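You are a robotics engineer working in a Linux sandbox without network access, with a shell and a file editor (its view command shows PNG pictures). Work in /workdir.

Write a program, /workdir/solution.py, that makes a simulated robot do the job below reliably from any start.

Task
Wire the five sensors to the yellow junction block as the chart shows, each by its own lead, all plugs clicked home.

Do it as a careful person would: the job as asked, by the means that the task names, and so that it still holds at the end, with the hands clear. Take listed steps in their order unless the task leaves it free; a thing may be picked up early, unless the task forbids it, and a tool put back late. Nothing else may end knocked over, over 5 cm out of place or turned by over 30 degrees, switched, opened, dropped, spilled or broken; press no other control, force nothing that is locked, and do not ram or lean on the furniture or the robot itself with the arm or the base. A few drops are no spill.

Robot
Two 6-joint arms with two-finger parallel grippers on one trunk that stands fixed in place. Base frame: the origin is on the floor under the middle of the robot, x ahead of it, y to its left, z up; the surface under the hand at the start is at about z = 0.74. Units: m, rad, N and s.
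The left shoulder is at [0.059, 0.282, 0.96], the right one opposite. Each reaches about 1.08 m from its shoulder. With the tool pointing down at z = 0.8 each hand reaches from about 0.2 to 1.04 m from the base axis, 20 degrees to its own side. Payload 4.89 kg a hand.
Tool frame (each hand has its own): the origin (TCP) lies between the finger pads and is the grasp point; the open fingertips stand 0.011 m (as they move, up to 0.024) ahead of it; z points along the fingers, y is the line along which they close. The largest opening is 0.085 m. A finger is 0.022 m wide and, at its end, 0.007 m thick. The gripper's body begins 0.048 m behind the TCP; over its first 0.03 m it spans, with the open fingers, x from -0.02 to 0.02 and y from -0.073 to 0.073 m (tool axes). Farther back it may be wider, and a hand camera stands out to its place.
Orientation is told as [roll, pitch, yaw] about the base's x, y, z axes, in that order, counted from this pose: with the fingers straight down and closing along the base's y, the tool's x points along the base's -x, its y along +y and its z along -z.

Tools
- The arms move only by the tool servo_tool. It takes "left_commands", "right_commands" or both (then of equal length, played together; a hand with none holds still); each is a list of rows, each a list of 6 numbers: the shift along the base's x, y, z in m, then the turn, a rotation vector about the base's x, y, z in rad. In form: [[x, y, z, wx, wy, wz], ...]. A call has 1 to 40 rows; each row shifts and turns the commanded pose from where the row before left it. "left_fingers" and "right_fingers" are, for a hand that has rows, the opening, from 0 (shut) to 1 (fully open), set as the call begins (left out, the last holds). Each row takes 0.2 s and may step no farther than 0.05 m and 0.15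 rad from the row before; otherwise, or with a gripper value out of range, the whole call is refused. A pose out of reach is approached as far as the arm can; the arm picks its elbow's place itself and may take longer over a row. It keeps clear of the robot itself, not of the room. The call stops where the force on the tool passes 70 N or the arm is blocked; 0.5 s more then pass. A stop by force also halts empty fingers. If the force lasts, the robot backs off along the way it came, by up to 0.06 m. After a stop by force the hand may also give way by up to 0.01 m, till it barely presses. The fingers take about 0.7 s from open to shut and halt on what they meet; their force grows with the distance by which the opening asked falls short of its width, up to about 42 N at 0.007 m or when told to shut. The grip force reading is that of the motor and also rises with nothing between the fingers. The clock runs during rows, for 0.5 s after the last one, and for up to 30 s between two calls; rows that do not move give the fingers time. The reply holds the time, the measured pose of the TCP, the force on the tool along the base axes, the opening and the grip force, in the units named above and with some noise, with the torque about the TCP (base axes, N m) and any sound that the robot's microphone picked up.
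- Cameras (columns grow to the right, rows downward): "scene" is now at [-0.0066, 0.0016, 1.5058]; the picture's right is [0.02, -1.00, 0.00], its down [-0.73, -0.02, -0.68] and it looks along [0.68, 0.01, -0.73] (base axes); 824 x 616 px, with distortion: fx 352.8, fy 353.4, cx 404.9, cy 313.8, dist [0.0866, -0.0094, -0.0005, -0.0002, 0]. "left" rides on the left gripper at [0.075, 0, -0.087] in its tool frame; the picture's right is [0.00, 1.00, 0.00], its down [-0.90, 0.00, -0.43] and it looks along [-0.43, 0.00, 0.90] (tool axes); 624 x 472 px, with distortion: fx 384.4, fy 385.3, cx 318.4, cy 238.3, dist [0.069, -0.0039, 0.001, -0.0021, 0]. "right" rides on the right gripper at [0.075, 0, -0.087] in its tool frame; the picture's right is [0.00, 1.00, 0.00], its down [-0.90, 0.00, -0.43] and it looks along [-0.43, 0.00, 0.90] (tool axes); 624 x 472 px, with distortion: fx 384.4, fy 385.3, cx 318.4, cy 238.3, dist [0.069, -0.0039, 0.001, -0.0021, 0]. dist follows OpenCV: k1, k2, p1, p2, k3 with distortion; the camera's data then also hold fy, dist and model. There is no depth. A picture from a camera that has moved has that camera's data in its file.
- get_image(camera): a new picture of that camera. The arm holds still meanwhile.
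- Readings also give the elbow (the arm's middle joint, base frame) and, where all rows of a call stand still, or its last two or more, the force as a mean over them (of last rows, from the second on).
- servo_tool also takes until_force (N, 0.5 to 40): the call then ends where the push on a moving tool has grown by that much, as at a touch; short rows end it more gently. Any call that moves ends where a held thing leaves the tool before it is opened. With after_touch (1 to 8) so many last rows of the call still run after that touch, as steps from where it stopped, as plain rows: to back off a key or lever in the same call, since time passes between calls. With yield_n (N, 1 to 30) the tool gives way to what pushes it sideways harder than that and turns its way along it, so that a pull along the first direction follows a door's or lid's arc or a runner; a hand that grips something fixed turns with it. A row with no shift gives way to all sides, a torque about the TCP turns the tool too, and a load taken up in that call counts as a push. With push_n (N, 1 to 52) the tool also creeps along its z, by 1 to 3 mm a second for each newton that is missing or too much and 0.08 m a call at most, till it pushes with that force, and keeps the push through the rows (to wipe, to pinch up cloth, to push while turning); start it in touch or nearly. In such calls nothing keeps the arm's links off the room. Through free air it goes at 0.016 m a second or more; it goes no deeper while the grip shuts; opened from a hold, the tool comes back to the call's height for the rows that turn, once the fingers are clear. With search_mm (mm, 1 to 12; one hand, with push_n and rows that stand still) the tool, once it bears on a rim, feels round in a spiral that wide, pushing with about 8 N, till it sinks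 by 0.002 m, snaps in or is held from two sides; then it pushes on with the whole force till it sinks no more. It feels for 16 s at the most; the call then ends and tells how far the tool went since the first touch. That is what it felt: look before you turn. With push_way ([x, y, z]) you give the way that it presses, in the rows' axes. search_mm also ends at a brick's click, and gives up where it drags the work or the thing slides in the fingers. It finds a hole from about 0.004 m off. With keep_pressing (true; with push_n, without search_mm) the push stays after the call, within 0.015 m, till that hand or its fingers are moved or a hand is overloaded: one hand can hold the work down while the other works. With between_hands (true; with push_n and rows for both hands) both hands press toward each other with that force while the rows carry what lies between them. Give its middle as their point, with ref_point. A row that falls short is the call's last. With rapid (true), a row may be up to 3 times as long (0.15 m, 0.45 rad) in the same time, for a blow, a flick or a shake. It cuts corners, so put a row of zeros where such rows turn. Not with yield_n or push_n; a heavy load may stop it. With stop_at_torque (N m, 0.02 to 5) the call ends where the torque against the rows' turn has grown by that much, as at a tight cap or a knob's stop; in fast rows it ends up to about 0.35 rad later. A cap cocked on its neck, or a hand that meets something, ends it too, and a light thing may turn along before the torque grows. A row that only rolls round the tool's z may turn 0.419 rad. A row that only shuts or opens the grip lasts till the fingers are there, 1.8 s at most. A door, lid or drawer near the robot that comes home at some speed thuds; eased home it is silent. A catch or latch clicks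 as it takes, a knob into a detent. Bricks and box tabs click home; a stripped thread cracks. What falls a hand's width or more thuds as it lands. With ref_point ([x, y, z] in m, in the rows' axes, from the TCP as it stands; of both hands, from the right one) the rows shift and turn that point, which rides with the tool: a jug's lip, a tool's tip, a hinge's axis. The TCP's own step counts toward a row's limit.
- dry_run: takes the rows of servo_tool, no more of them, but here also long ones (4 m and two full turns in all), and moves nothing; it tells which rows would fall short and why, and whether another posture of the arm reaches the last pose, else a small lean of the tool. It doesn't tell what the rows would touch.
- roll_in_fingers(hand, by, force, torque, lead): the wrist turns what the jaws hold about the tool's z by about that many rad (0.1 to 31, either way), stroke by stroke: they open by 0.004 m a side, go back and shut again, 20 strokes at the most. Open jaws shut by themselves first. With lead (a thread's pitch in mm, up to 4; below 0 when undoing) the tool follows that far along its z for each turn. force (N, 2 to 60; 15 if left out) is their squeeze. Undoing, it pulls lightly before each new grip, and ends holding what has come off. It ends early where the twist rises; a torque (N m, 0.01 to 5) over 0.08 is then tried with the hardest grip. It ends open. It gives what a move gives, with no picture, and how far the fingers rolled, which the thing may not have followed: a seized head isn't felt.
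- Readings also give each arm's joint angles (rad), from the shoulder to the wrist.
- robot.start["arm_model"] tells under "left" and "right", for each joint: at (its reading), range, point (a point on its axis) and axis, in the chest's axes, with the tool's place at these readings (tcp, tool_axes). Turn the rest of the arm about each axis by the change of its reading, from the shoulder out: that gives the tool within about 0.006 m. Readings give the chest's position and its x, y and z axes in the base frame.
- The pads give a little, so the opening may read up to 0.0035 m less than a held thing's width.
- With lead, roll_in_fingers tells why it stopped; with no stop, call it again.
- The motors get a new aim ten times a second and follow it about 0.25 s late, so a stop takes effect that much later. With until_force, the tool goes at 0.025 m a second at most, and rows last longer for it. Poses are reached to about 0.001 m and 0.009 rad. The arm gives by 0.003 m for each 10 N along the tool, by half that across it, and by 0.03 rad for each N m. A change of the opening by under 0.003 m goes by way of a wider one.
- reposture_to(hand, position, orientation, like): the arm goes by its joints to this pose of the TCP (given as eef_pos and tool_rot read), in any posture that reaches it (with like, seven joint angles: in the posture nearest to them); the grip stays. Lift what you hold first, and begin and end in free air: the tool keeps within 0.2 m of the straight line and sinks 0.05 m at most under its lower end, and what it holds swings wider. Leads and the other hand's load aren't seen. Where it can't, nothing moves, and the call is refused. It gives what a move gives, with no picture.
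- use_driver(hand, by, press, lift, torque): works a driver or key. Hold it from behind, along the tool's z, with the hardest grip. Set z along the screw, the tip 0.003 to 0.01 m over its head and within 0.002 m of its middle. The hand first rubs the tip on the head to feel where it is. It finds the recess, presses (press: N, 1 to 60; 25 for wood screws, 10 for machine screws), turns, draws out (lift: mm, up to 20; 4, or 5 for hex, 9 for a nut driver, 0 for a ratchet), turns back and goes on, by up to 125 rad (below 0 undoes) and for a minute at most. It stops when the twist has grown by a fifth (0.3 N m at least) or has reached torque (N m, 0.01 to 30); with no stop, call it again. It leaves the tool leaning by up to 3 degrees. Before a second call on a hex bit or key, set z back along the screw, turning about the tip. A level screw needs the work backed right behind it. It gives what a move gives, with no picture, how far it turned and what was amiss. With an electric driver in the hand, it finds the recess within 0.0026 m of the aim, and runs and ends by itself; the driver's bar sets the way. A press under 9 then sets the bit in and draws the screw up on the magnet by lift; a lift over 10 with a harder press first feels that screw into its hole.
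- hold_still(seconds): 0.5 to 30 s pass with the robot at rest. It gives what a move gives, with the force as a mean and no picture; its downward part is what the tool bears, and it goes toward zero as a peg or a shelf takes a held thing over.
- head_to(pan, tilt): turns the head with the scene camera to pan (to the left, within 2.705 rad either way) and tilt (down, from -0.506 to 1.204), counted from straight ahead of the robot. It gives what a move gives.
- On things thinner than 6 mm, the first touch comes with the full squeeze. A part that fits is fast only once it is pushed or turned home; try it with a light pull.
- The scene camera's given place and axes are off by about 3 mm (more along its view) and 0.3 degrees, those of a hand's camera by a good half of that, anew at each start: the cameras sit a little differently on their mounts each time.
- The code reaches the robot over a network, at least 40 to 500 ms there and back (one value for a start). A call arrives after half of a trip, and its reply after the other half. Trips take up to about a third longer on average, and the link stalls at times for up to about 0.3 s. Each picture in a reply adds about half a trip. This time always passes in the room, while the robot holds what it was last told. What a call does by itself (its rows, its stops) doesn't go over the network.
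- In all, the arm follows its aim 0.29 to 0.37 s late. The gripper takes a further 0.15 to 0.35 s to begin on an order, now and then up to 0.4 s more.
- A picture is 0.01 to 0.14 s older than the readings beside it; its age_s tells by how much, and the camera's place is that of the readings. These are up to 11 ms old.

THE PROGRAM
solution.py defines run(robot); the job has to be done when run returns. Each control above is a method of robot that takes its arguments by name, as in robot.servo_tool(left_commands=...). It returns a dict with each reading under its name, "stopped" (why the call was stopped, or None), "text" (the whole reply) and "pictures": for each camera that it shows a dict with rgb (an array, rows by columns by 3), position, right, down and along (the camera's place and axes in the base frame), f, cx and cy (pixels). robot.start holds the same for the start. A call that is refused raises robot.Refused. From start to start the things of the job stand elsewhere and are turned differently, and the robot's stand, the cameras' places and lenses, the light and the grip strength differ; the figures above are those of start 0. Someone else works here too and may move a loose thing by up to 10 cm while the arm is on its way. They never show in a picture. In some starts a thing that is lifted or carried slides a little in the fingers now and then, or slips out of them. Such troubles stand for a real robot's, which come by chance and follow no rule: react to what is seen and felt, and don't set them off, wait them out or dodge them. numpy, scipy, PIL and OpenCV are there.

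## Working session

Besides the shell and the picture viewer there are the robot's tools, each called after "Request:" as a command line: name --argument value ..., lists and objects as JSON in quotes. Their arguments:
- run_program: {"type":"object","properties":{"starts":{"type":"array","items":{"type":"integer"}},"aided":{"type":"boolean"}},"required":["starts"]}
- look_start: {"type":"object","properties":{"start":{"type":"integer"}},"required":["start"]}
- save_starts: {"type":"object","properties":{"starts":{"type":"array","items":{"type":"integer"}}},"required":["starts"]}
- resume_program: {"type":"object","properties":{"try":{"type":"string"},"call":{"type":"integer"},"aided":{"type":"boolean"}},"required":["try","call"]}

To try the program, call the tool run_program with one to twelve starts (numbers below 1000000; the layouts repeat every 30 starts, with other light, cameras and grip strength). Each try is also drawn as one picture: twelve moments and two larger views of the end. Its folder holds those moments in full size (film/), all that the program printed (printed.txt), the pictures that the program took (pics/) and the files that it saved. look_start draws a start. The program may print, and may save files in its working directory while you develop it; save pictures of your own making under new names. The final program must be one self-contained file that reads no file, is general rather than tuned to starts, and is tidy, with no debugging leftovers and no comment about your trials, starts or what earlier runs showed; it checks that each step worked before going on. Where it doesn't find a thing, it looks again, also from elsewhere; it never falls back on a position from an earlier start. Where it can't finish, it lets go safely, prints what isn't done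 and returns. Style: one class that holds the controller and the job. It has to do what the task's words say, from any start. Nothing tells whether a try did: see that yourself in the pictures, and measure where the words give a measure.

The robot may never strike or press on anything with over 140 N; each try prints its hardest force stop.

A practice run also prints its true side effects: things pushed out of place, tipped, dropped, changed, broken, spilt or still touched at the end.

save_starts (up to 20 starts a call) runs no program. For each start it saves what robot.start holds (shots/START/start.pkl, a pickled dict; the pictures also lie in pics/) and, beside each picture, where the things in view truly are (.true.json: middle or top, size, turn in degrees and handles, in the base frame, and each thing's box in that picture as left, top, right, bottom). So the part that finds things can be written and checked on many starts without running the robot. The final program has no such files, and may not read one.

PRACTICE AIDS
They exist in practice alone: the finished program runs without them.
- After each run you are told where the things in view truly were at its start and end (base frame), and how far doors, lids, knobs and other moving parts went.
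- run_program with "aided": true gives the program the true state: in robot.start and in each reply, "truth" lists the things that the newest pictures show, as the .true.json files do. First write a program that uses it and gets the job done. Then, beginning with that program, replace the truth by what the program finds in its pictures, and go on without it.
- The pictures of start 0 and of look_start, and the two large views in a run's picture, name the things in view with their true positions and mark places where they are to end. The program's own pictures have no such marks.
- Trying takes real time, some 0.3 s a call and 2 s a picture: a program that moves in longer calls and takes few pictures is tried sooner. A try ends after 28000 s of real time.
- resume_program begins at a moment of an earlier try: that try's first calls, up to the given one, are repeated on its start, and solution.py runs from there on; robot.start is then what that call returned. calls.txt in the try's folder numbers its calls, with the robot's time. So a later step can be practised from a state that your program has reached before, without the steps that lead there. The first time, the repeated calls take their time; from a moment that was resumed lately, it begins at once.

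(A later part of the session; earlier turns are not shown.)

```bash
cd /workdir && cat src/00_head.py src/30_arm.py src/65_hang.py
```

```text
"""Wire five sensors to the yellow junction block as the chart shows.

A plug lies flat and a socket faces up, so one hand grips a plug at a slant and tips it
upright in the air. It lifts the lead till the other plug hangs free, and the other hand
takes that one. Then one plug goes into the sensor and the other into the port.
"""
import contextlib
import itertools
from collections import Counter
from types import SimpleNamespace as Record

import cv2
import numpy as np
from scipy import ndimage
from scipy.optimize import least_squares
from scipy.spatial import cKDTree
from scipy.spatial.transform import Rotation

HANDS = ("left", "right")
UP = np.array([0.0, 0.0, 1.0])
HAND_DOWN = np.diag([-1.0, 1.0, -1.0])

# The hand, in its tool frame.
FULL_OPENING = 0.085
PAD_CORNER = np.array([-0.011, 0.0, 0.0235])
CAMERA_PLACE = np.array([0.075, 0.0, -0.0877])
CAMERA_AXES = np.array([[0.0, 1.0, 0.0], [-0.903, 0.0, -0.43], [-0.43, 0.0, 0.903]]).T

# A plug, along its axis from the seam between the coloured body and the metal collar.
PLUG_RADIUS, NOSE_RADIUS, SLEEVE_RADIUS, CABLE_RADIUS = 0.0075, 0.0045, 0.0042, 0.0022
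TIP, SHOULDER, BODY_END, SLEEVE_END = 0.0225, 0.012, -0.0225, -0.0345
CABLE_LENGTH = 0.39

# Handling: the opening round a plug, how far below one plug's seam the other one's hangs,
# and the grips on a plug that hangs or stands (tool frame), the usual one first.
PLUG_OPENING, HANG = 0.028, 0.3425
GRIPS = [Record(seam=np.array([-0.004, 0.0, 0.0153]) + 0.0125 * way, way=way)
         for way in (np.array([np.sin(slant), 0.0, np.cos(slant)]) for slant in np.radians([35, 46, 57]))]
USUAL_GRIP = GRIPS[0]

# The table's front edge and its sides, from the block's middle port.
TABLE_FRONT, TABLE_SIDE = -0.176, 0.75

# Where to look for loose leads: ahead of and left of the block's middle port, and from how far.
SEARCH_SPOTS = [(ahead, side * left, distance) for ahead, left, distance in
                ((0.03, 0.31, 0.52), (-0.05, 0.1, 0.42), (0.18, 0.36, 0.42), (-0.05, 0.42, 0.42), (0.05, 0.58, 0.42)) for side in (1, -1)]

# The block and the sensors.
SOCKETS, SOCKET_PITCH, BLOCK_HEIGHT, SENSOR_HEIGHT = 5, 0.056, 0.032, 0.062
HOLE_RADIUS, RING_RADIUS = 0.0048, 0.0094

# The chart: the length of a lead's bar, and the distance between its rows.
BAR_LENGTH, ROW_PITCH = 0.2008, 0.0416

HUES = {"red": 1.5, "orange": 23.5, "yellow": 54.5, "green": 133.0, "blue": 220.0}
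LEADS = ("green", "orange", "black", "blue", "red")


class Trouble(Exception):
    """A step did not work out."""


def sounded(reply, sound):
    return any(line.startswith("heard") and sound in line for line in reply["text"].splitlines())


def other_hand(hand):
    return HANDS[hand == "left"]


def side_of(hand):
    return 1 if hand == "left" else -1


def unit(v):
    v = np.asarray(v, float)
    return v / np.maximum(np.linalg.norm(v, axis=-1, keepdims=True), 1e-12)


def dot(a, b):
    return np.sum(a * b, axis=-1)


def level(angle):
    """The horizontal unit vector at this angle from the base's x."""
    angle = np.asarray(angle, float)
    return np.stack([np.cos(angle), np.sin(angle), np.zeros_like(angle)], -1)


def bearing(v):
    return np.arctan2(v[..., 1], v[..., 0])


def wrapped(angle):
    return (angle + np.pi) % (2 * np.pi) - np.pi


def axes_from(z, x):
    """Axes (as columns) with this z, and with x as near to the given one as it can be."""
    z = unit(z)
    x = unit(x - z * dot(x, z)[..., None])
    z = np.broadcast_to(z, x.shape)
    return np.stack([x, np.cross(z, x), z], -1)


def turn_between(first, second):
    return Rotation.from_matrix(second @ first.T).as_rotvec()


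def grid(*values):
    """All combinations of the values, as one flat array for each."""
    return [g.ravel() for g in np.meshgrid(*values, indexing="ij")]


def box(centre, half, axes=np.eye(3)):
    return Record(centre=np.asarray(centre, float), half=np.asarray(half, float), axes=axes)


def distance_to_box(points, solid):
    beyond = np.abs((points - solid.centre) @ solid.axes) - solid.half
    return np.linalg.norm(np.maximum(beyond, 0), axis=-1) + np.minimum(beyond.max(-1), 0)


def hand_balls(opening):
    """Balls (x, y, z, radius) that cover the hand; the first twelve are the fingertips."""
    pad, back = opening / 2, 0.0125 * (opening / FULL_OPENING) ** 2.5
    tips = [(x, y * (pad + 0.0065), z - back, 0.0065) for x in (-0.005, 0.005) for y in (-1, 1) for z in (0.017, 0.006, -0.005)]
    links = [(0, pad + 0.018, -0.016 - back, 0.013), (0, pad * 0.8 + 0.035, -0.033 - back, 0.009),
             (0, pad * 0.5 + 0.047, -0.049 - back, 0.009), (0, pad * 0.2 + 0.057, -0.065 - back, 0.010),
             (0, 0.018, -0.068, 0.021), (0, 0.022, -0.088, 0.022)]
    links += [(x, pad * share + 0.006, z - back, 0.011) for x in (-0.009, 0.009) for share, z in ((1, -0.024), (0.7, -0.044))]
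    body = [(0, 0, z, 0.041) for z in (-0.122, -0.16, -0.2, -0.242, -0.265)]
    body += [(-0.040, 0, -0.092, 0.021), (-0.040, 0, -0.108, 0.021), (0.081, 0, -0.097, 0.021), (0.052, 0, -0.114, 0.009)]
    return np.array(tips + [(x, side * y, z, r) for x, y, z, r in links for side in (-1, 1)] + body)


class Wiring:
    """The controller of the two arms, and the job."""

    def __init__(self, robot):
        self.robot = robot
        self.reading = robot.start
        self.arms = {hand: self.arm_geometry(hand) for hand in HANDS}
        self.aim = {hand: self.pose(hand) for hand in HANDS}
        self.opening = {hand: FULL_OPENING for hand in HANDS}
        self.mount = {hand: np.zeros(6) for hand in HANDS}
        self.table = 0.74
        self.centre = np.array([0.66, 0.0, self.table])
        self.axes = np.eye(3)
        self.solids = []
        self.chart = []
        self.cables = []
        self.sockets = {}
        self.wiring = {}
        self.spots = list(SEARCH_SPOTS)
        self.misses = []
        self.held = {}
        self.plugged = {}
        self.attempts = Counter()
        self.pops = 0
        self.doubted = []
        self.inspected = False
        self.setbacks = 0

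    # ---------------------------------------------------------------- the arms' geometry

    def arm_geometry(self, hand):
        model = self.reading["arm_model"][hand]
        point, axis = np.array(model["point"]), np.array(model["axis"])
        tcp, pointing, side = np.array(model["tcp"]), np.array(model["tool_axes"])[2], axis[1]
        wrist = tcp + pointing * dot(point[5] - tcp, pointing)

        def in_plane(v):
            return np.linalg.norm(v - side * dot(v, side))

        return Record(base=point[0] + self.reading["chest position"], offset=dot(wrist - point[0], side),
                      upper=in_plane(point[3] - point[1]), fore=in_plane(point[4] - point[3]),
                      link=in_plane(wrist - point[4]), tool=np.linalg.norm(tcp - wrist), range=np.array(model["range"]))

    def posture(self, hand, place, axes):
        """The arm's angles and links at tool poses, and how far (m) each pose is within reach."""
        arm, z = self.arms[hand], axes[..., 2]
        wrist = place - arm.tool * z
        span = wrist - arm.base
        heading = bearing(span) - np.arcsin(np.clip(arm.offset / np.hypot(span[..., 0], span[..., 1]), -1, 1))
        out, side = level(heading), level(heading + np.pi / 2)
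        link = unit(np.cross(z, side))
        hinge = wrist - arm.link * link
        ahead, high = dot(hinge - arm.base, out), (hinge - arm.base)[..., 2]
        stretch = np.hypot(ahead, high)
        bend = np.arccos(np.clip((stretch ** 2 - arm.upper ** 2 - arm.fore ** 2) / (2 * arm.upper * arm.fore), -1, 1))
        lean = np.arctan2(ahead, high) - np.arctan2(arm.fore * np.sin(bend), arm.upper + arm.fore * np.cos(bend))
        elbow = arm.base + arm.upper * (np.sin(lean)[..., None] * out + np.cos(lean)[..., None] * UP)
        rise, swing = np.arctan2(link[..., 2], dot(link, out)), np.arcsin(np.clip(dot(z, side), -1, 1))
        twist = np.arctan2(-dot(axes[..., 0], np.cross(z, link)), -dot(axes[..., 0], link))
        spare = np.minimum.reduce([arm.range[6, 1] - np.abs(twist) - 0.06, arm.range[3, 1] - bend - 0.2, 1.35 - np.abs(swing),
                                   lean - arm.range[1, 0] - 0.6, 1.9 - np.abs(rise), 1.7 - np.abs(heading)])
        inward = arm.offset * side
        balls = [((wrist + hinge) / 2, 0.042), (hinge + 0.2 * inward, 0.048), (hinge - 0.5 * inward, 0.045)]
        balls += [(hinge - inward + share * (elbow - hinge), 0.048) for share in (0, 0.15, 0.3, 0.5, 0.75)]
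        return Record(angles=np.stack([heading, rise, swing, twist], -1),
                      reach=np.minimum(arm.upper + arm.fore - stretch, 0.15 * spare),
                      centres=np.stack([c for c, _ in balls], -2), radii=np.array([r for _, r in balls]))

    @staticmethod
    def axes_at(angles):
        heading, rise, swing, twist = (angles[..., k, None] for k in range(4))
        side = level(heading[..., 0] + np.pi / 2)
        link = np.cos(rise) * level(heading[..., 0]) + np.sin(rise) * UP
        z = np.cos(swing) * np.cross(side, link) + np.sin(swing) * side
        return axes_from(z, -np.cos(twist) * link - np.sin(twist) * np.cross(z, link))

    def body(self, hand, place, axes, opening):
        """Balls that cover hand and forearm at tool poses: centres, radii, and the reach to spare."""
        balls, arm = hand_balls(opening), self.posture(hand, place, axes)
        centres = place[..., None, :] + np.einsum("...ij,kj->...ki", axes, balls[:, :3])
        return np.concatenate([centres, arm.centres], -2), np.r_[balls[:, 3], arm.radii], arm.reach

    def room(self, hand, place, axes, opening=None, without=None, beside=None):
        """For tool poses, beside those of the other hand: the reach to spare and the gap to the nearest thing."""
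        centres, radii, reach = self.body(hand, place, axes, self.opening[hand] if opening is None else opening)
        gaps = centres[..., 2] - self.table
        gaps[..., :12] += 0.02
        gaps = np.minimum(gaps, TABLE_SIDE + 0.05 - np.abs(centres[..., 1] - self.centre[1]))
        trunk = box([0, 0, 0.6], [0.15, 0.5, 0.36])
        for solid in [trunk] + self.solids + self.chart + self.cables + [self.standing_plug(key) for key in self.plugged if key != without]:
            gaps = np.minimum(gaps, distance_to_box(centres, solid))
        other = other_hand(hand)
        others, other_radii, _ = self.body(other, *(beside or self.aim[other]), self.opening[other])
        for k in range(10, len(other_radii)):
            gaps = np.minimum(gaps, np.linalg.norm(centres - others[..., k, None, :], axis=-1) - other_radii[k] - 0.02)
        return reach, (gaps - radii).min(-1)

    def standing_plug(self, key):
        top = SHOULDER - SLEEVE_END
        return box(self.sockets[key] + UP * top / 2, [0.006, 0.006, top / 2], self.axes)

    # ---------------------------------------------------------------- moving

    def pose(self, hand):
        turn = Rotation.from_euler("xyz", self.reading[hand + "_tool_rot"]).as_matrix()
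        return np.array(self.reading[hand + "_eef_pos"], float), turn @ HAND_DOWN

    def force(self, hand):
        return np.array(self.reading[hand + "_wrist_force"], float)

    def heard(self, sound):
        return sounded(self.reading, sound)

    def call(self, control, **arguments):
        """Use one of the robot's controls, and count the plugs that are heard to pop out."""
        try:
            reply = control(**arguments)
        except self.robot.Refused as refusal:
            raise Trouble(f"a call was refused ({refusal})") from None
        self.pops += sounded(reply, "pop")
        return reply

    def send(self, moves, **options):
        """Play rows, given for one hand or for both; tell whether they ran to their end."""
        for first in range(0, max(map(len, moves.values())), 40):
            parts = {hand: np.array(rows[first:first + 40], float) for hand, rows in moves.items()}
            for hand, rows in parts.items():
                options.update({hand + "_commands": rows.tolist(), hand + "_fingers": self.opening[hand] / FULL_OPENING})
            self.reading = self.call(self.robot.servo_tool, **options)
            cut_short = self.reading["stopped"] or "short by" in self.reading["text"] or "push_n" in options
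            for hand, rows in parts.items():
                place, axes = self.aim[hand]
                for row in rows:
                    place, axes = place + row[:3], Rotation.from_rotvec(row[3:]).as_matrix() @ axes
                self.aim[hand] = self.pose(hand) if cut_short else (place, axes)
            if self.reading["stopped"]:
                return False
        return True

    def follow(self, hand, poses, step=0.03, rest=0, **options):
        """Go through poses on straight lines, then rest for some rows."""
        rows, (place, axes) = [], self.aim[hand]
        for next_place, next_axes in poses:
            shift, turn = next_place - place, turn_between(axes, next_axes)
            count = max(1, int(np.ceil(max(np.linalg.norm(shift) / step, np.linalg.norm(turn) / 0.14) - 1e-6)))
            rows += [np.r_[shift, turn] / count] * count
            place, axes = next_place, next_axes
        return self.send({hand: rows + [np.zeros(6)] * rest}, **options)

    def shift(self, hand, by, **options):
        place, axes = self.aim[hand]
        return self.follow(hand, [(place + by, axes)], **options)

    def set_fingers(self, hand, opening, rows=5):
        self.opening[hand] = opening
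        self.send({hand: [np.zeros(6)] * rows})

    def path(self, hand, start, goal, lift=0.0, step=0.03):
        """Poses from start to goal, on a line or an arch, with the wrist turning within its range."""
        first, last = (self.posture(hand, *pose).angles for pose in (start, goal))
        top = max(start[0][2], goal[0][2]) + lift
        corners = [start[0], goal[0]]
        if lift:
            corners[1:1] = [np.r_[start[0][:2], top], np.r_[goal[0][:2], top]]
        poses = []
        for k, (here, there) in enumerate(zip(corners, corners[1:])):
            turning = not lift or k == 1
            turn = np.linalg.norm(turn_between(start[1], goal[1])) + 0.3 * np.abs(last - first).max() if turning else 0
            count = int(max(np.linalg.norm(there - here) / step, turn / 0.14)) + 1
            for share in np.arange(1, count + 1) / count:
                axes = self.axes_at(first + share * (last - first)) if turning else (start, None, goal)[k][1]
                poses.append((here + share * (there - here), axes))
        return poses

    def safe_path(self, hand, start, goal, step=0.03, without=None):
        """The lowest path that stays in reach and clear of things."""
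        best, best_merit = None, 0.0
        ends = self.room(hand, *(np.array(part) for part in zip(start, goal)), without=without)
        middle = np.r_[(start[0][:2] + goal[0][:2]) / 2 - 0.12 * unit(goal[0] - self.arms[hand].base)[:2],
                       max(start[0][2], goal[0][2], self.table + 0.24)]
< truncated lines 317-325 >
... d in zip(ends[1], from_ends)])
            merit = min((gap - wanted).min() + 0.05, 0.05 + 5 * (reach.min() - min(0.004, ends[0].min() - 0.001)))
            if merit >= 0.05:
                return poses
            if merit > best_merit and gap.min() > min(0.004, ends[1].min() - 0.001) and reach.min() > -0.003:
                best, best_merit = poses, merit
        return best

    def travel(self, hand, place, axes, step=0.035, rest=1):
        poses = self.safe_path(hand, self.aim[hand], (place, axes), step)
        if poses is None:
            raise Trouble(f"no clear way for the {hand} hand")
        if not self.follow(hand, poses, step=step, rest=rest):
            raise Trouble(f"the {hand} hand was stopped: {self.reading['stopped']}")

    def parking_pose(self, hand):
        return np.array([0.42, 0.5 * side_of(hand), self.table + 0.36]), HAND_DOWN

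    def park(self, hand):
        if np.linalg.norm(self.aim[hand][0] - self.parking_pose(hand)[0]) > 0.02:
            self.travel(hand, *self.parking_pose(hand), step=0.045, rest=0)

    def make_way_for(self, hand):
        self.park(other_hand(hand))

    # ---------------------------------------------------------------- looking

    def view_of(self, camera, picture):
        lens = np.array([[picture["f"], 0, picture["cx"]], [0, picture.get("fy", picture["f"]), picture["cy"]], [0, 0, 1.0]])
        axes = Rotation.from_matrix(np.c_[picture["right"], picture["down"], picture["along"]]).as_matrix()
        view = Record(camera=camera, lens=lens, dist=np.array(picture.get("dist", np.zeros(5)), float), layers={},
                      given=(np.array(picture["position"], float), axes), rgb=picture["rgb"])
        view.image, view.white = balanced(picture["rgb"])
        self.place_view(view, self.mount.get(camera, np.zeros(6)))
        hidden = np.zeros(view.image.shape[:2], np.uint8)
        for hand in HANDS:
            centres, radii, _ = self.body(hand, *self.pose(hand), self.reading[hand + "_width"])
            depths = (centres - view.place) @ view.axes[:, 2]
            sizes = picture["f"] * (radii + 0.003) / np.maximum(depths, 1e-3)
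            for pixel, size, depth in zip(project(view, centres), sizes, depths):
                if depth > 0.055:
                    cv2.circle(hidden, (int(pixel[0]), int(pixel[1])), int(size) + 2, 1, -1)
        view.clear = (1 - hidden).astype(np.float32)
        return view

    @staticmethod
    def place_view(view, mount):
        """Set a view's pose from the given one and the way its camera sits on the mount."""
        place, axes = view.given
        view.place, view.axes = place + axes @ mount[:3], axes @ Rotation.from_rotvec(mount[3:]).as_matrix()

    def picture(self, camera):
        return self.view_of(camera, self.call(self.robot.get_image, camera=camera)["pictures"][camera])

    def viewpoint(self, hand, target, distance, along=-UP, downward=None, raised=0.12, within=0.8):
        """The best pose to see a target from about this way, with the picture's down toward a bearing."""
        tilt, toward, roll = grid(np.radians(np.arange(0, 81, 8)), np.radians(np.arange(0, 360, 20)), np.radians(np.arange(0, 360, 15)))
        ways = np.sin(tilt)[:, None] * level(toward) - np.cos(tilt)[:, None] * UP
        off = np.arccos(np.clip(ways @ unit(along), -1, 1))
        ways, roll, off = (a[off < within] for a in (ways, roll, off))
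        down = axes_from(ways, level(roll))[..., 0]
        sight = ways * np.cos(raised) + down * np.sin(raised)
        axes = axes_from(sight, np.cross(down, ways)) @ CAMERA_AXES.T
        places = target - distance * ways - axes @ CAMERA_PLACE
        cost = off + (0.5 * np.abs(wrapped(roll - downward)) if downward is not None else 0)
        cost = cost + 0.1 * np.abs(self.posture(hand, places, axes).angles - self.posture(hand, *self.aim[hand]).angles).sum(-1)
        order = np.argsort(cost)[:1500]
        reach, gap = self.room(hand, places[order], axes[order])
        lowest = (places[order] + axes[order] @ PAD_CORNER)[:, 2] - self.table
        good = order[(reach > 0.015) & (gap > 0.04) & (lowest > 0.03)]
        return (cost[good[0]], places[good[0]], axes[good[0]]) if len(good) else None

    def look_at(self, target, distance, hand=None, **wishes):
        """Take a picture of a spot with the given hand, or else with the one on its side."""
        if hand is None:
            hand = HANDS[int(target[1] < 0)]
        self.make_way_for(hand)
        self.opening[hand] = FULL_OPENING
        for farther in (0.0, 0.06, 0.12):
            found = self.viewpoint(hand, target, distance + farther, **wishes)
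            if found:
                self.travel(hand, *found[1:], step=0.045, rest=2)
                return self.picture(hand)
        raise Trouble("a spot is out of sight")

    def local(self, ahead, left, up=0.0):
        """A point given from the foot of the block's middle port, along the block's axes."""
        return self.centre + self.axes @ [ahead, left, up]


    # ---------------------------------------------------------------- carrying a lead, and passing it between the hands

    def leaning(self, hand, seam, spread):
        """The bearing of a hand at a plug that leans this far outward from the way to its shoulder."""
        return bearing(self.arms[hand].base - seam) % (2 * np.pi) - side_of(hand) * spread

    @staticmethod
    def holding_pose(grip, seam, toward, way=-UP):
        """The tool pose that has a gripped plug's seam at a point and its tip down, the hand leaning toward a bearing."""
        axes = axes_from(way, level(toward)) @ axes_from(grip.way, -UP).T
        return seam - axes @ grip.seam, axes

    def stance(self, hand):
        """Where a hand aims to have its plug's seam, and the bearing toward which it leans."""
        place, axes = self.aim[hand]
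        return place + axes @ self.held[hand].seam, bearing(-axes[:, 2]) % (2 * np.pi)

    def carry(self, goals, step=0.02, rest=0):
        """Take the plug of one hand, or those of both together, upright to new stances."""
        starts = {hand: self.stance(hand) for hand in goals}
        count = 1 + int(max(max(np.linalg.norm(goals[hand][0] - seam) / step, abs(goals[hand][1] - toward) / 0.1)
                            for hand, (seam, toward) in starts.items()))
        moves = {}
        for hand, start in starts.items():
            stances = (np.linspace(first, last, count + 1) for first, last in zip(start, goals[hand]))
            line = list(zip(*self.holding_pose(self.held[hand], *stances)))
            if np.linalg.norm(turn_between(self.aim[hand][1], line[0][1])) > 0.03:
                self.follow(hand, line[:1])
            line[0] = self.aim[hand]
            moves[hand] = [np.r_[b[0] - a[0], turn_between(a[1], b[1])] for a, b in zip(line, line[1:])] + [np.zeros(6)] * rest
        finished = self.send(moves)
        self.check_grips()
        if not finished:
            raise Trouble(f"a hand was stopped: {self.reading['stopped']}")

    def bring_abreast(self, middle=None):
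        """Bring the two held plugs side by side, well above the table: where they are, or over a point."""
        if middle is None:
            middle = (self.stance("left")[0] + self.stance("right")[0]) / 2
        seams = {hand: np.r_[middle[:2], self.table + 0.26] + 0.09 * side_of(hand) * self.axes[:, 1] for hand in HANDS}
        self.carry({hand: (seam, self.leaning(hand, seam, 0.5)) for hand, seam in seams.items()})

    def watching_poses(self, seam, toward):
        """The poses from which a hand measures a hanging plug."""
        return [self.holding_pose(USUAL_GRIP, seam + 0.09 * level(toward + turn) + 0.12 * UP, toward + turn) for turn in (0.45, -0.45, 0.0)]

    def meeting(self, keeper):
        """Stances over the open table for a hand that lets a lead hang, and for the other hand at the lead's lower plug."""
        taker, sides = other_hand(keeper), np.arange(0.12, 0.45, 0.04)
        ahead, left, high, own, theirs = grid(np.arange(-0.08, 0.13, 0.04), np.r_[sides, -sides], (0.11, 0.15), *[np.arange(-0.3, 1.3, 0.3)] * 2)
        low = self.centre + np.c_[ahead, left, high] @ self.axes.T
        stances = {keeper: (low + HANG * UP + 0.02 * level(self.leaning(keeper, low, own)), self.leaning(keeper, low, own)),
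                   taker: (low, self.leaning(taker, low, theirs))}
        above = self.holding_pose(self.held[keeper], *stances[keeper])
        below = self.watching_poses(*stances[taker]) + [self.holding_pose(grip, *stances[taker]) for grip in (USUAL_GRIP, self.held.get(taker, GRIPS[-1]))]
        reach = np.min([self.posture(keeper, *above).reach] + [self.posture(taker, *pose).reach for pose in below], 0)
        cost = 3 * np.linalg.norm((low - self.aim[keeper][0])[:, :2], axis=1) + 0.5 * np.abs(theirs - 0.5) + 3 * high
        cost += 0.7 * np.abs(own - (0.5, 1.2, -0.3)[self.setbacks % 3])
        cost += 10 * np.maximum(0.24 - np.abs(left), 0) + 8 * np.maximum(-ahead, 0) + 30 * np.maximum(0.06 - reach, 0) + 100 * (reach < 0.015)
        for place, axes in below[:3]:
            sight = low - place - axes @ CAMERA_PLACE
            backdrop = low - sight * ((high - 0.03) / sight[:, 2])[:, None]
            gaps = np.min([distance_to_box(backdrop, solid) for solid in self.solids + self.chart], 0)
            cost += (15 if self.held[keeper].colour == "black" else 3) * np.maximum(0.09 - gaps, 0)
        best = np.argsort(cost)[:400]
        above, below = tuple(part[best] for part in above), [tuple(part[best] for part in pose) for pose in below]
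        gap = np.min([self.room(taker, *pose, opening=0.06, beside=above)[1] for pose in below], 0)
        cost = cost[best] + 40 * np.maximum(0.05 - gap, 0)
        log("  meeting", [a[best[cost.argmin()]].round(3) for a in (ahead, left, high, own, theirs, reach)], gap[cost.argmin()], cost.min())
        return {hand: tuple(part[best[cost.argmin()]] for part in stance) for hand, stance in stances.items()}

    def let_hang(self, keeper):
        """Lift a lead by one plug till the other hangs free; give the stance for the hand that is to take it."""
        self.make_way_for(keeper)
        stances, grip = self.meeting(keeper), self.held[keeper]
        (top, toward), here = stances[keeper], self.stance(keeper)[0]
        for share in (0.0, 0.3, 0.6, 1.0):
            pose = self.holding_pose(grip, np.r_[(here + share * (top - here))[:2], max(here[2], self.table + 0.27)], toward)
            if self.posture(keeper, *pose).reach > 0.03:
                break
        self.travel(keeper, *pose, step=0.015, rest=0)
        self.check_grips()
        aside = (self.stance(keeper)[0] - top) * [1, 1, 0]
        course = [top + 0.6 * aside - 0.06 * UP]
        if self.setbacks or abs(dot(here - self.centre, self.axes[:, 1])) < 0.14:
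            over_cables = [top + share * aside + 0.12 * UP for share in (1, 0)]
            course = [seam for seam in over_cables if self.posture(keeper, *self.holding_pose(grip, seam, toward)).reach > 0.01] or course
        for seam in course:
            self.carry({keeper: (seam, toward)}, step=0.012)
        self.carry({keeper: (top, toward)}, step=0.008)
        return stances[other_hand(keeper)]

    def watch_hanging(self, hand, seam, toward):
        """Measure the plug that hangs near a point from three sides, over and over till it has stopped swinging."""
        colour = self.held[other_hand(hand)].colour
        self.cables = [box(seam + 0.14 * UP, [0.025, 0.025, 0.17])]
        self.opening[hand] = 0.06
        views = []
        for pose in self.watching_poses(seam, toward) * 3:
            self.travel(hand, *pose, rest=6 if views else 30)
            self.check_grips()
            views = views[-2:] + [self.picture(hand)]
            plug = hanging_plug(views, colour, seam) if len(views) == 3 else None
            note_hanging(self, views, seam, plug)
            if plug and plug.doubt < (0.12 if colour == "black" else 0.08):
                return plug
        raise Trouble(f"the hanging {colour} plug is not seen clearly")

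    def take_hanging(self, hand, seam, toward):
        """Grip the plug that hangs near a point, from a side where the hand is clear of its cable, and set it upright."""
        plug = self.watch_hanging(hand, seam, toward)
        self.cables = [box(plug.seam + (SLEEVE_END - 0.006) * plug.way + 0.15 * UP, [0.003, 0.003, 0.15])]
        self.opening[hand] = 0.042
        bearings, choices = toward + np.arange(-1.6, 1.61, 0.1), []
        for rank, grip in enumerate(GRIPS):
            places, axes = self.holding_pose(grip, plug.seam, bearings, plug.way)
            away = axes_from(axes[..., 1], level(bearings) + 0.5 * UP)[..., 0]
            reach, gap = np.min([self.room(hand, places + back * away, axes) for back in (0, 0.03, 0.06, 0.09)], 0)
            reach = np.minimum(reach, self.posture(hand, *self.holding_pose(grip, plug.seam, bearings)).reach)
            cost = 0.6 * rank + 0.5 * np.abs(bearings - toward) + 300 * np.maximum(0.007 - gap, 0) + 60 * np.maximum(0.03 - reach, 0)
            choices += [(cost[k], bearings[k], places[k], axes[k], away[k]) for k in np.flatnonzero((reach > 0.005) & (gap > 0))]
        if not choices:
            raise Trouble(f"the hanging {plug.colour} plug is out of reach")
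        _, chosen, place, axes, away = min(choices, key=lambda choice: choice[0])
        log("  take", chosen - toward, *self.room(hand, place, axes), _, np.degrees(np.arccos(dot(axes[:, 2], plug.way))))
        self.travel(hand, place + 0.09 * away, axes, rest=0)
        self.cables = []
        self.follow(hand, [(place, axes)], step=0.01, rest=2)
        self.settle(hand, place, axes, 0.0008)
        self.check_grips()
        self.grip(hand, plug)
        self.follow(hand, [self.holding_pose(self.held[hand], plug.seam + 0.03 * UP, chosen)], step=0.01)

    def give_up(self, giver):
        """With both plugs held, let one hang from the other and open the fingers round it."""
        keeper = other_hand(giver)
        self.bring_abreast()
        stances = self.meeting(keeper)
        low, toward = stances[giver]
        self.bring_abreast(low)
        self.carry({keeper: stances[keeper], giver: (low + 0.012 * UP, toward)})
        del self.held[giver]
        self.set_fingers(giver, FULL_OPENING)
        self.shift(giver, 0.1 * level(toward), step=0.015)
        return stances[giver]

    def put_down(self):
        """Stand the held plugs on the table before the block, and let go of them."""
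        seams = {hand: self.local(-0.1, 0.1 * side_of(hand), 0.22) for hand in self.held}
        self.carry({hand: (self.stance(hand)[0] + 0.05 * UP, self.stance(hand)[1]) for hand in seams})
        self.carry({hand: (seam, self.leaning(hand, seam, 0.7)) for hand, seam in seams.items()})
        for hand in seams:
            self.shift(hand, (TIP - 0.22) * UP, step=0.01, until_force=4)
            self.let_go(hand)
```

```bash
cd /workdir && cat src/60_grasp.py src/50_find.py
```

```text
    # ---------------------------------------------------------------- picking a plug up

    def grasp_pose(self, plug, slant):
        """The tool pose that has the pads on both sides of a lying plug's body, their corners just over the table."""
        depth = PLUG_RADIUS - 0.0012
        touching = -depth / np.tan(slant), min(depth * np.tan(slant), (0.022 - depth * np.cos(slant)) / np.sin(slant))
        axes = axes_from(np.cos(slant) * plug.way - np.sin(slant) * UP, plug.way + UP)
        corner = plug.seam - (0.0115 + np.mean(touching)) * plug.way - depth * UP
        return corner - axes @ PAD_CORNER, axes

    @staticmethod
    def finger_room(middle, way, others, opening=PLUG_OPENING):
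        """How far the nearest of some points is from where the fingers go down."""
        footprint = box(middle, [0.014, opening / 2 + 0.006, 0.05], axes_from(UP, way))
        return distance_to_box(np.reshape(others, (-1, 3)), footprint).min(initial=0.02)

    def grasp_plans(self, plugs, others):
        """The ways to grip one of a lead's plugs, each with its cost."""
        plans = []
        for plug, opening in itertools.product(plugs, (PLUG_OPENING, 0.022)):
            middle = middle_of(plug) - 0.003 * plug.way
            twin = [twin.seam + along * twin.way for twin in plugs if twin is not plug for along in np.linspace(BODY_END, SHOULDER, 5)]
            if self.finger_room(middle, plug.way, twin, opening) < PLUG_RADIUS - 0.001:
                continue
            cost = 100 * (PLUG_OPENING - opening) + 6 * plug.doubt + 150 * max(0.004 - self.finger_room(middle, plug.way, others, opening), 0)
            cost += 4 * sum(np.linalg.norm(plug.seam - miss) < 0.015 for miss in self.misses)
            for hand, slant in itertools.product(HANDS, np.radians([30, 35, 42, 50, 60, 72, 85])):
                place, axes = self.grasp_pose(plug, slant)
                places = np.array([place, place - 0.06 * axes[:, 2], place + 0.08 * UP])
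                reach, gap = self.room(hand, places, np.array([axes] * 3), opening, beside=self.parking_pose(other_hand(hand)))
                if reach.min() > 0.006 and gap.min() > 0.001:
                    awkward = 2 * abs(slant - 0.62) + 120 * max(0.008 - gap.min(), 0) + 20 * max(0.04 - reach.min(), 0)
                    awkward += 0.5 * abs(self.posture(hand, place, axes).angles[2]) + 3 * abs(place[1] - self.arms[hand].base[1])
                    plans.append(Record(act=self.pick, cost=cost + awkward, plug=plug, hand=hand, slant=slant, opening=opening))
        return plans

    def laying_plans(self, colour, plugs, cable, others):
        """The ways to pinch a lead's cable near one end and lay it out on the open table, each with its cost."""
        plans = []
        for point in cable[::max(len(cable) // 40, 1)] if plugs or len(cable) > 150 else []:
            piece = cable[np.linalg.norm(cable - point, axis=1) < 0.02]
            if len(piece) < 30:
                continue
            middle, way = long_axis(piece)
            if np.ptp(piece @ way) < 0.034 or np.ptp(piece @ np.cross(UP, way)) > 0.01:
                continue
            hand = HANDS[int(dot(middle - self.centre, self.axes[:, 1]) < 0)]
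            axes = axes_from(-UP, way * np.sign(dot(way, self.arms[hand].base - middle)))
            place = np.r_[middle[:2], self.table + PAD_CORNER[2]]
            reach, gap = self.room(hand, np.array([place, place + 0.06 * UP]), np.array([axes] * 2), PLUG_OPENING, beside=self.parking_pose(other_hand(hand)))
            if reach.min() < 0.01 or gap.min() < 0.005:
                continue
            cost = 7 + 150 * max(0.006 - self.finger_room(middle, way, others), 0)
            cost += 20 * min([abs(np.linalg.norm(plug.seam - middle) - 0.09) for plug in plugs] + [0.15])
            cost += 2 * sum(np.linalg.norm(middle - miss) < 0.04 for miss in self.misses)
            plans.append(Record(act=self.lay_out, cost=cost, colour=colour, hand=hand, place=place, axes=axes, others=others))
        return plans

    def lay_out(self, plan):
        """Pinch a cable, lift it till its long end hangs, and lay it down in a line that leads away from the block."""
        hand, side = plan.hand, side_of(plan.hand)
        spots = [self.local(ahead, side * left) for ahead in (-0.02, -0.07, 0.03, 0.08) for left in (0.28, 0.34)]
        spot = max(spots, key=lambda spot: np.linalg.norm(plan.others - spot, axis=1).min(initial=0.05))
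        self.misses.append(plan.place - PAD_CORNER[2] * UP)
        self.make_way_for(hand)
        self.opening[hand] = PLUG_OPENING
        self.travel(hand, plan.place + 0.05 * UP, plan.axes)
        self.follow(hand, [(plan.place + 0.006 * UP, plan.axes)], step=0.012, rest=1)
        self.shift(hand, -0.009 * UP, step=0.001, until_force=3)
        self.shift(hand, 0.0012 * UP)
        self.set_fingers(hand, 0.0, rows=6)
        pinched = 0.0005 < self.reading[hand + "_width"] < 0.007
        log("  pinch", self.reading[hand + "_width"], self.pose(hand)[0] - plan.place, spot - self.centre)
        self.shift(hand, 0.04 * UP, step=0.01)
        if pinched:
            self.travel(hand, spot + 0.35 * UP, HAND_DOWN, step=0.012, rest=8)
            course = [spot + side * left * self.axes[:, 1] + high * UP for left, high in ((0.02, 0.3), (0.16, 0.16), (0.22, 0.05))]
            self.follow(hand, [(point, HAND_DOWN) for point in course], step=0.012)
        self.set_fingers(hand, 0.05)
        self.shift(hand, 0.08 * UP, step=0.015)
        if not pinched:
            raise Trouble(f"the {plan.colour} cable was not pinched")

    def settle(self, hand, place, axes, tolerance=0.0004):
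        """Correct the aim till the tool is measured at a pose."""
        for _ in range(3):
            now, now_axes = self.pose(hand)
            shift, turn = place - now, turn_between(now_axes, axes)
            if np.linalg.norm(shift) < tolerance and np.linalg.norm(turn) < 0.006:
                return
            if np.linalg.norm(shift) > 0.015 or np.linalg.norm(turn) > 0.1:
                raise Trouble(f"the {hand} hand does not get to its pose")
            self.send({hand: [np.r_[shift, turn], np.zeros(6)]})

    def pick(self, plan):
        """Look at a lying plug again from close by, grip it and lift it."""
        hand, near = plan.hand, plan.plug
        self.misses.append(near.seam)
        self.make_way_for(hand)
        place, axes = self.grasp_pose(near, plan.slant)
        self.opening[hand] = plan.opening + 0.012
        self.travel(hand, place - 0.06 * axes[:, 2], axes, rest=2)
        view = self.picture(hand)
        seen = [plug for plug in self.plugs_in(view, near.colour, near.seam, 0.06, doubt=0.3)
                if np.linalg.norm(middle_of(plug) - middle_of(near)) < 0.022 and dot(plug.way, near.way) > 0.75]
        if not seen:
            raise Trouble(f"the {near.colour} plug is not where it was")
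        note_lying(self, [view], near, seen[0])
        place, axes = self.grasp_pose(seen[0], plan.slant)
        self.opening[hand] = plan.opening
        above = place - 0.008 * axes[:, 2] + 0.004 * UP
        self.follow(hand, [(above, axes)], step=0.012, rest=2)
        self.settle(hand, above, axes, 0.0008)
        self.shift(hand, place - above, step=0.003, until_force=6, rest=1)
        log("  down", (self.pose(hand)[0] - place).round(4), self.force(hand), bool(self.reading["stopped"]))
        sound = np.linalg.norm(self.pose(hand)[0] - place) < 0.005
        self.grip(hand, seen[0], sound)
        self.shift(hand, 0.08 * UP, step=0.015)
        self.check_grips()
        self.misses.pop()

    def grip(self, hand, plug, sound=True):
        """Shut the fingers on a plug, and note how it sits in them and whether that will do for plugging in."""
        self.set_fingers(hand, 0.0, rows=6)
        place, axes = self.pose(hand)
        self.held[hand] = Record(colour=plug.colour, seam=(plug.seam - place) @ axes * [1, 0, 1],
                                 way=unit(plug.way @ axes * [1, 0, 1]), sound=sound)
        log("  grip", hand, self.reading[hand + "_width"], self.reading[hand + "_finger_force"], self.held[hand])
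        if not self.holding(hand):
            self.let_go(hand)
            raise Trouble(f"the {plug.colour} plug was not gripped well")
        note_held(self, hand, self.picture(hand), "grip")

    def holding(self, hand):
        return 0.0125 < self.reading[hand + "_width"] < 0.0168

    def check_grips(self):
        for hand in self.held:
            if not self.holding(hand):
                raise Trouble(f"the {self.held[hand].colour} plug has slipped out of the {hand} hand")

    def let_go(self, hand):
        del self.held[hand]
        self.set_fingers(hand, PLUG_OPENING, rows=4)
        self.draw_clear(hand)

    def beyond_cables(self, points):
        """Which points are farther off than the cable of any connected lead reaches."""
        beyond = np.ones(len(points), bool)
        for colour in LEADS:
            ends = [self.sockets[key] + (SHOULDER - SLEEVE_END) * UP for key in self.plugged if self.plugged[key] == colour]
            if len(ends) == 2:
                beyond &= sum(np.linalg.norm(points - end, axis=1) for end in ends) > CABLE_LENGTH + 0.04
        return beyond

    def draw_off(self, hand, way, least):
        """Move a hand one way till it is beyond all cables; tell whether it got there without a tug."""
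        (place, axes), steps = self.aim[hand], np.arange(0, 0.36, 0.01)
        places = place + steps[:, None] * way
        reach, gap = self.room(hand, places, np.array([axes] * len(places)))
        far = (steps >= least) & self.beyond_cables(places + axes @ PAD_CORNER) & self.beyond_cables(places + axes @ CAMERA_PLACE)
        last = np.r_[far[:-1] | (reach[1:] < min(reach[0], 0.005)) | (gap[1:] < min(gap[0], 0.005) - 0.008), True].argmax()
        done = self.follow(hand, [(places[last], axes)], step=0.015, until_force=4)
        log("  back", None if done else "tug", np.linalg.norm(self.aim[hand][0] - place), far[last], self.force(hand), self.reading[hand + "_wrist_torque"])
        return done

    def draw_clear(self, hand):
        """Draw an empty hand back along its fingers. If a cable tugs at it, turn it so that the cable can slide off:
        level, with the camera hanging down, or upright, with the fingers hanging down."""
        way, start = unit(0.1 * UP - self.aim[hand][1][:, 2]), self.aim[hand][0]
        if self.draw_off(hand, way, 0.12):
            return
        for slant, pivot in ((1.45, CAMERA_PLACE), (0.2, PAD_CORNER)) * 2:
            self.shift(hand, -way * np.clip(dot(self.aim[hand][0] - start, way), 0, 0.03), step=0.015)
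            place, axes = self.aim[hand]
            upright = axes_from(-UP, np.cross(axes[:, 1], -UP))
            turns = np.linspace(1, 0, 8)[:, None] * turn_between(axes, upright @ Rotation.from_rotvec([0, -slant, 0]).as_matrix())
            turned = Rotation.from_rotvec(turns).as_matrix() @ axes
            places = place + axes @ pivot - turned @ pivot
            reach, gap = self.room(hand, places, turned)
            first = np.r_[(reach[:-1] > 0.01) & (gap[:-1] > 0.005), True].argmax()
            self.follow(hand, list(zip(places[first:], turned[first:]))[::-1], until_force=4)
            way, start = UP, self.aim[hand][0]
            if self.draw_off(hand, way, 0.04):
                return

    # ---------------------------------------------------------------- finding a lead on the table

    def on_open_table(self, points, eye):
        """Which points are on the table, and neither in nor behind the block, the sensors or the chart."""
        ahead, left, _ = np.moveaxis((points - self.centre) @ self.axes, -1, 0)
        free = (ahead > TABLE_FRONT) & (ahead < 0.55) & (np.abs(left) < TABLE_SIDE)
        toward = unit(eye - points)
        for solid, along in itertools.product(self.solids + self.chart[:1], (0, 0.015, 0.03, 0.05, 0.075)):
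            free &= distance_to_box(points + along * toward, solid) > 0.002
        return free

    def plugs_in(self, view, colour, near, reach, doubt):
        near = np.r_[near[:2], self.table + PLUG_RADIUS]
        plugs = lying_plugs(view, colour, near, reach, lambda points: self.on_open_table(points, view.place))
        return [plug for plug in plugs if plug.doubt < doubt and -1.5 < plug.swell < 13 * doubt]

    def cable_in(self, view, colour):
        points = lead_points(view, colour, self.table + CABLE_RADIUS)
        return points[self.on_open_table(points, view.place)]

    def look_over(self, spot, distance):
        """Look down on a part of the table, with the fingers toward the block."""
        downward = -np.sign(dot(spot - self.centre, self.axes[:, 1])) * np.pi / 2
        return self.look_at(np.r_[spot[:2], self.table], distance, downward=downward, raised=0.2)

    def rank_of(self, colour, crossed=()):
        """How late a lead should come.

        Inner sensors come first, while there is room round them, and a lead takes the turn of any that it crosses.
        A wide lead's loop swings back over the sensor that faces its port, so it waits for that sensor's plug.
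        """
        sensor, port = self.wiring[colour]
        turn = min(abs(self.wiring[lead][0][1] - SOCKETS // 2) for lead in (colour, *crossed))
        return turn + 0.6 * max(abs(sensor[1] - port[1]) - 1, 0) ** 2 * (("sensor", port[1]) not in self.plugged)

    def plans_in(self, view, spot, loose):
        """The ways to get at those of the loose leads that a view shows, each with its cost."""
        cables, plans = {colour: self.cable_in(view, colour) for colour in LEADS}, []
        for colour in loose:
            plugs = self.plugs_in(view, colour, spot, 0.26, doubt=0.16)[:2]
            others = np.concatenate([points for other, points in cables.items() if other != colour])
            crossed = [other for other in loose if crossing(cables[colour], cables[other])]
            delay = self.rank_of(colour, crossed) - min(map(self.rank_of, loose)) + 1.2 * (not lies_free(view, plugs))
            options = self.grasp_plans(plugs, others) + self.laying_plans(colour, plugs, cables[colour], others)
            for plan in options:
                plan.due = delay <= 0
                plan.cost += 5 * delay
            plans += options
            log("  seen", colour, len(plugs), lies_free(view, plugs), len(cables[colour]), min([p.cost for p in options] + [99]), delay)
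        return plans

    def fetch_lead(self, loose):
        """Look over the table, spot by spot, and lift a loose lead by a plug; or lay it out so that this can be done."""
        plans = []
        for count, (ahead, left, distance) in enumerate(self.spots):
            with contextlib.suppress(Trouble):
                plans += self.plans_in(self.look_over(self.local(ahead, left), distance), self.local(ahead, left), loose)
            best = min(plans, key=lambda plan: plan.cost, default=None)
            if best and (count or best.due):
                if count == 1:
                    self.spots[:2] = self.spots[1::-1]
                log("FETCH", best)
                return best.act(best)
        raise Trouble("no loose lead is to be seen within reach")
```

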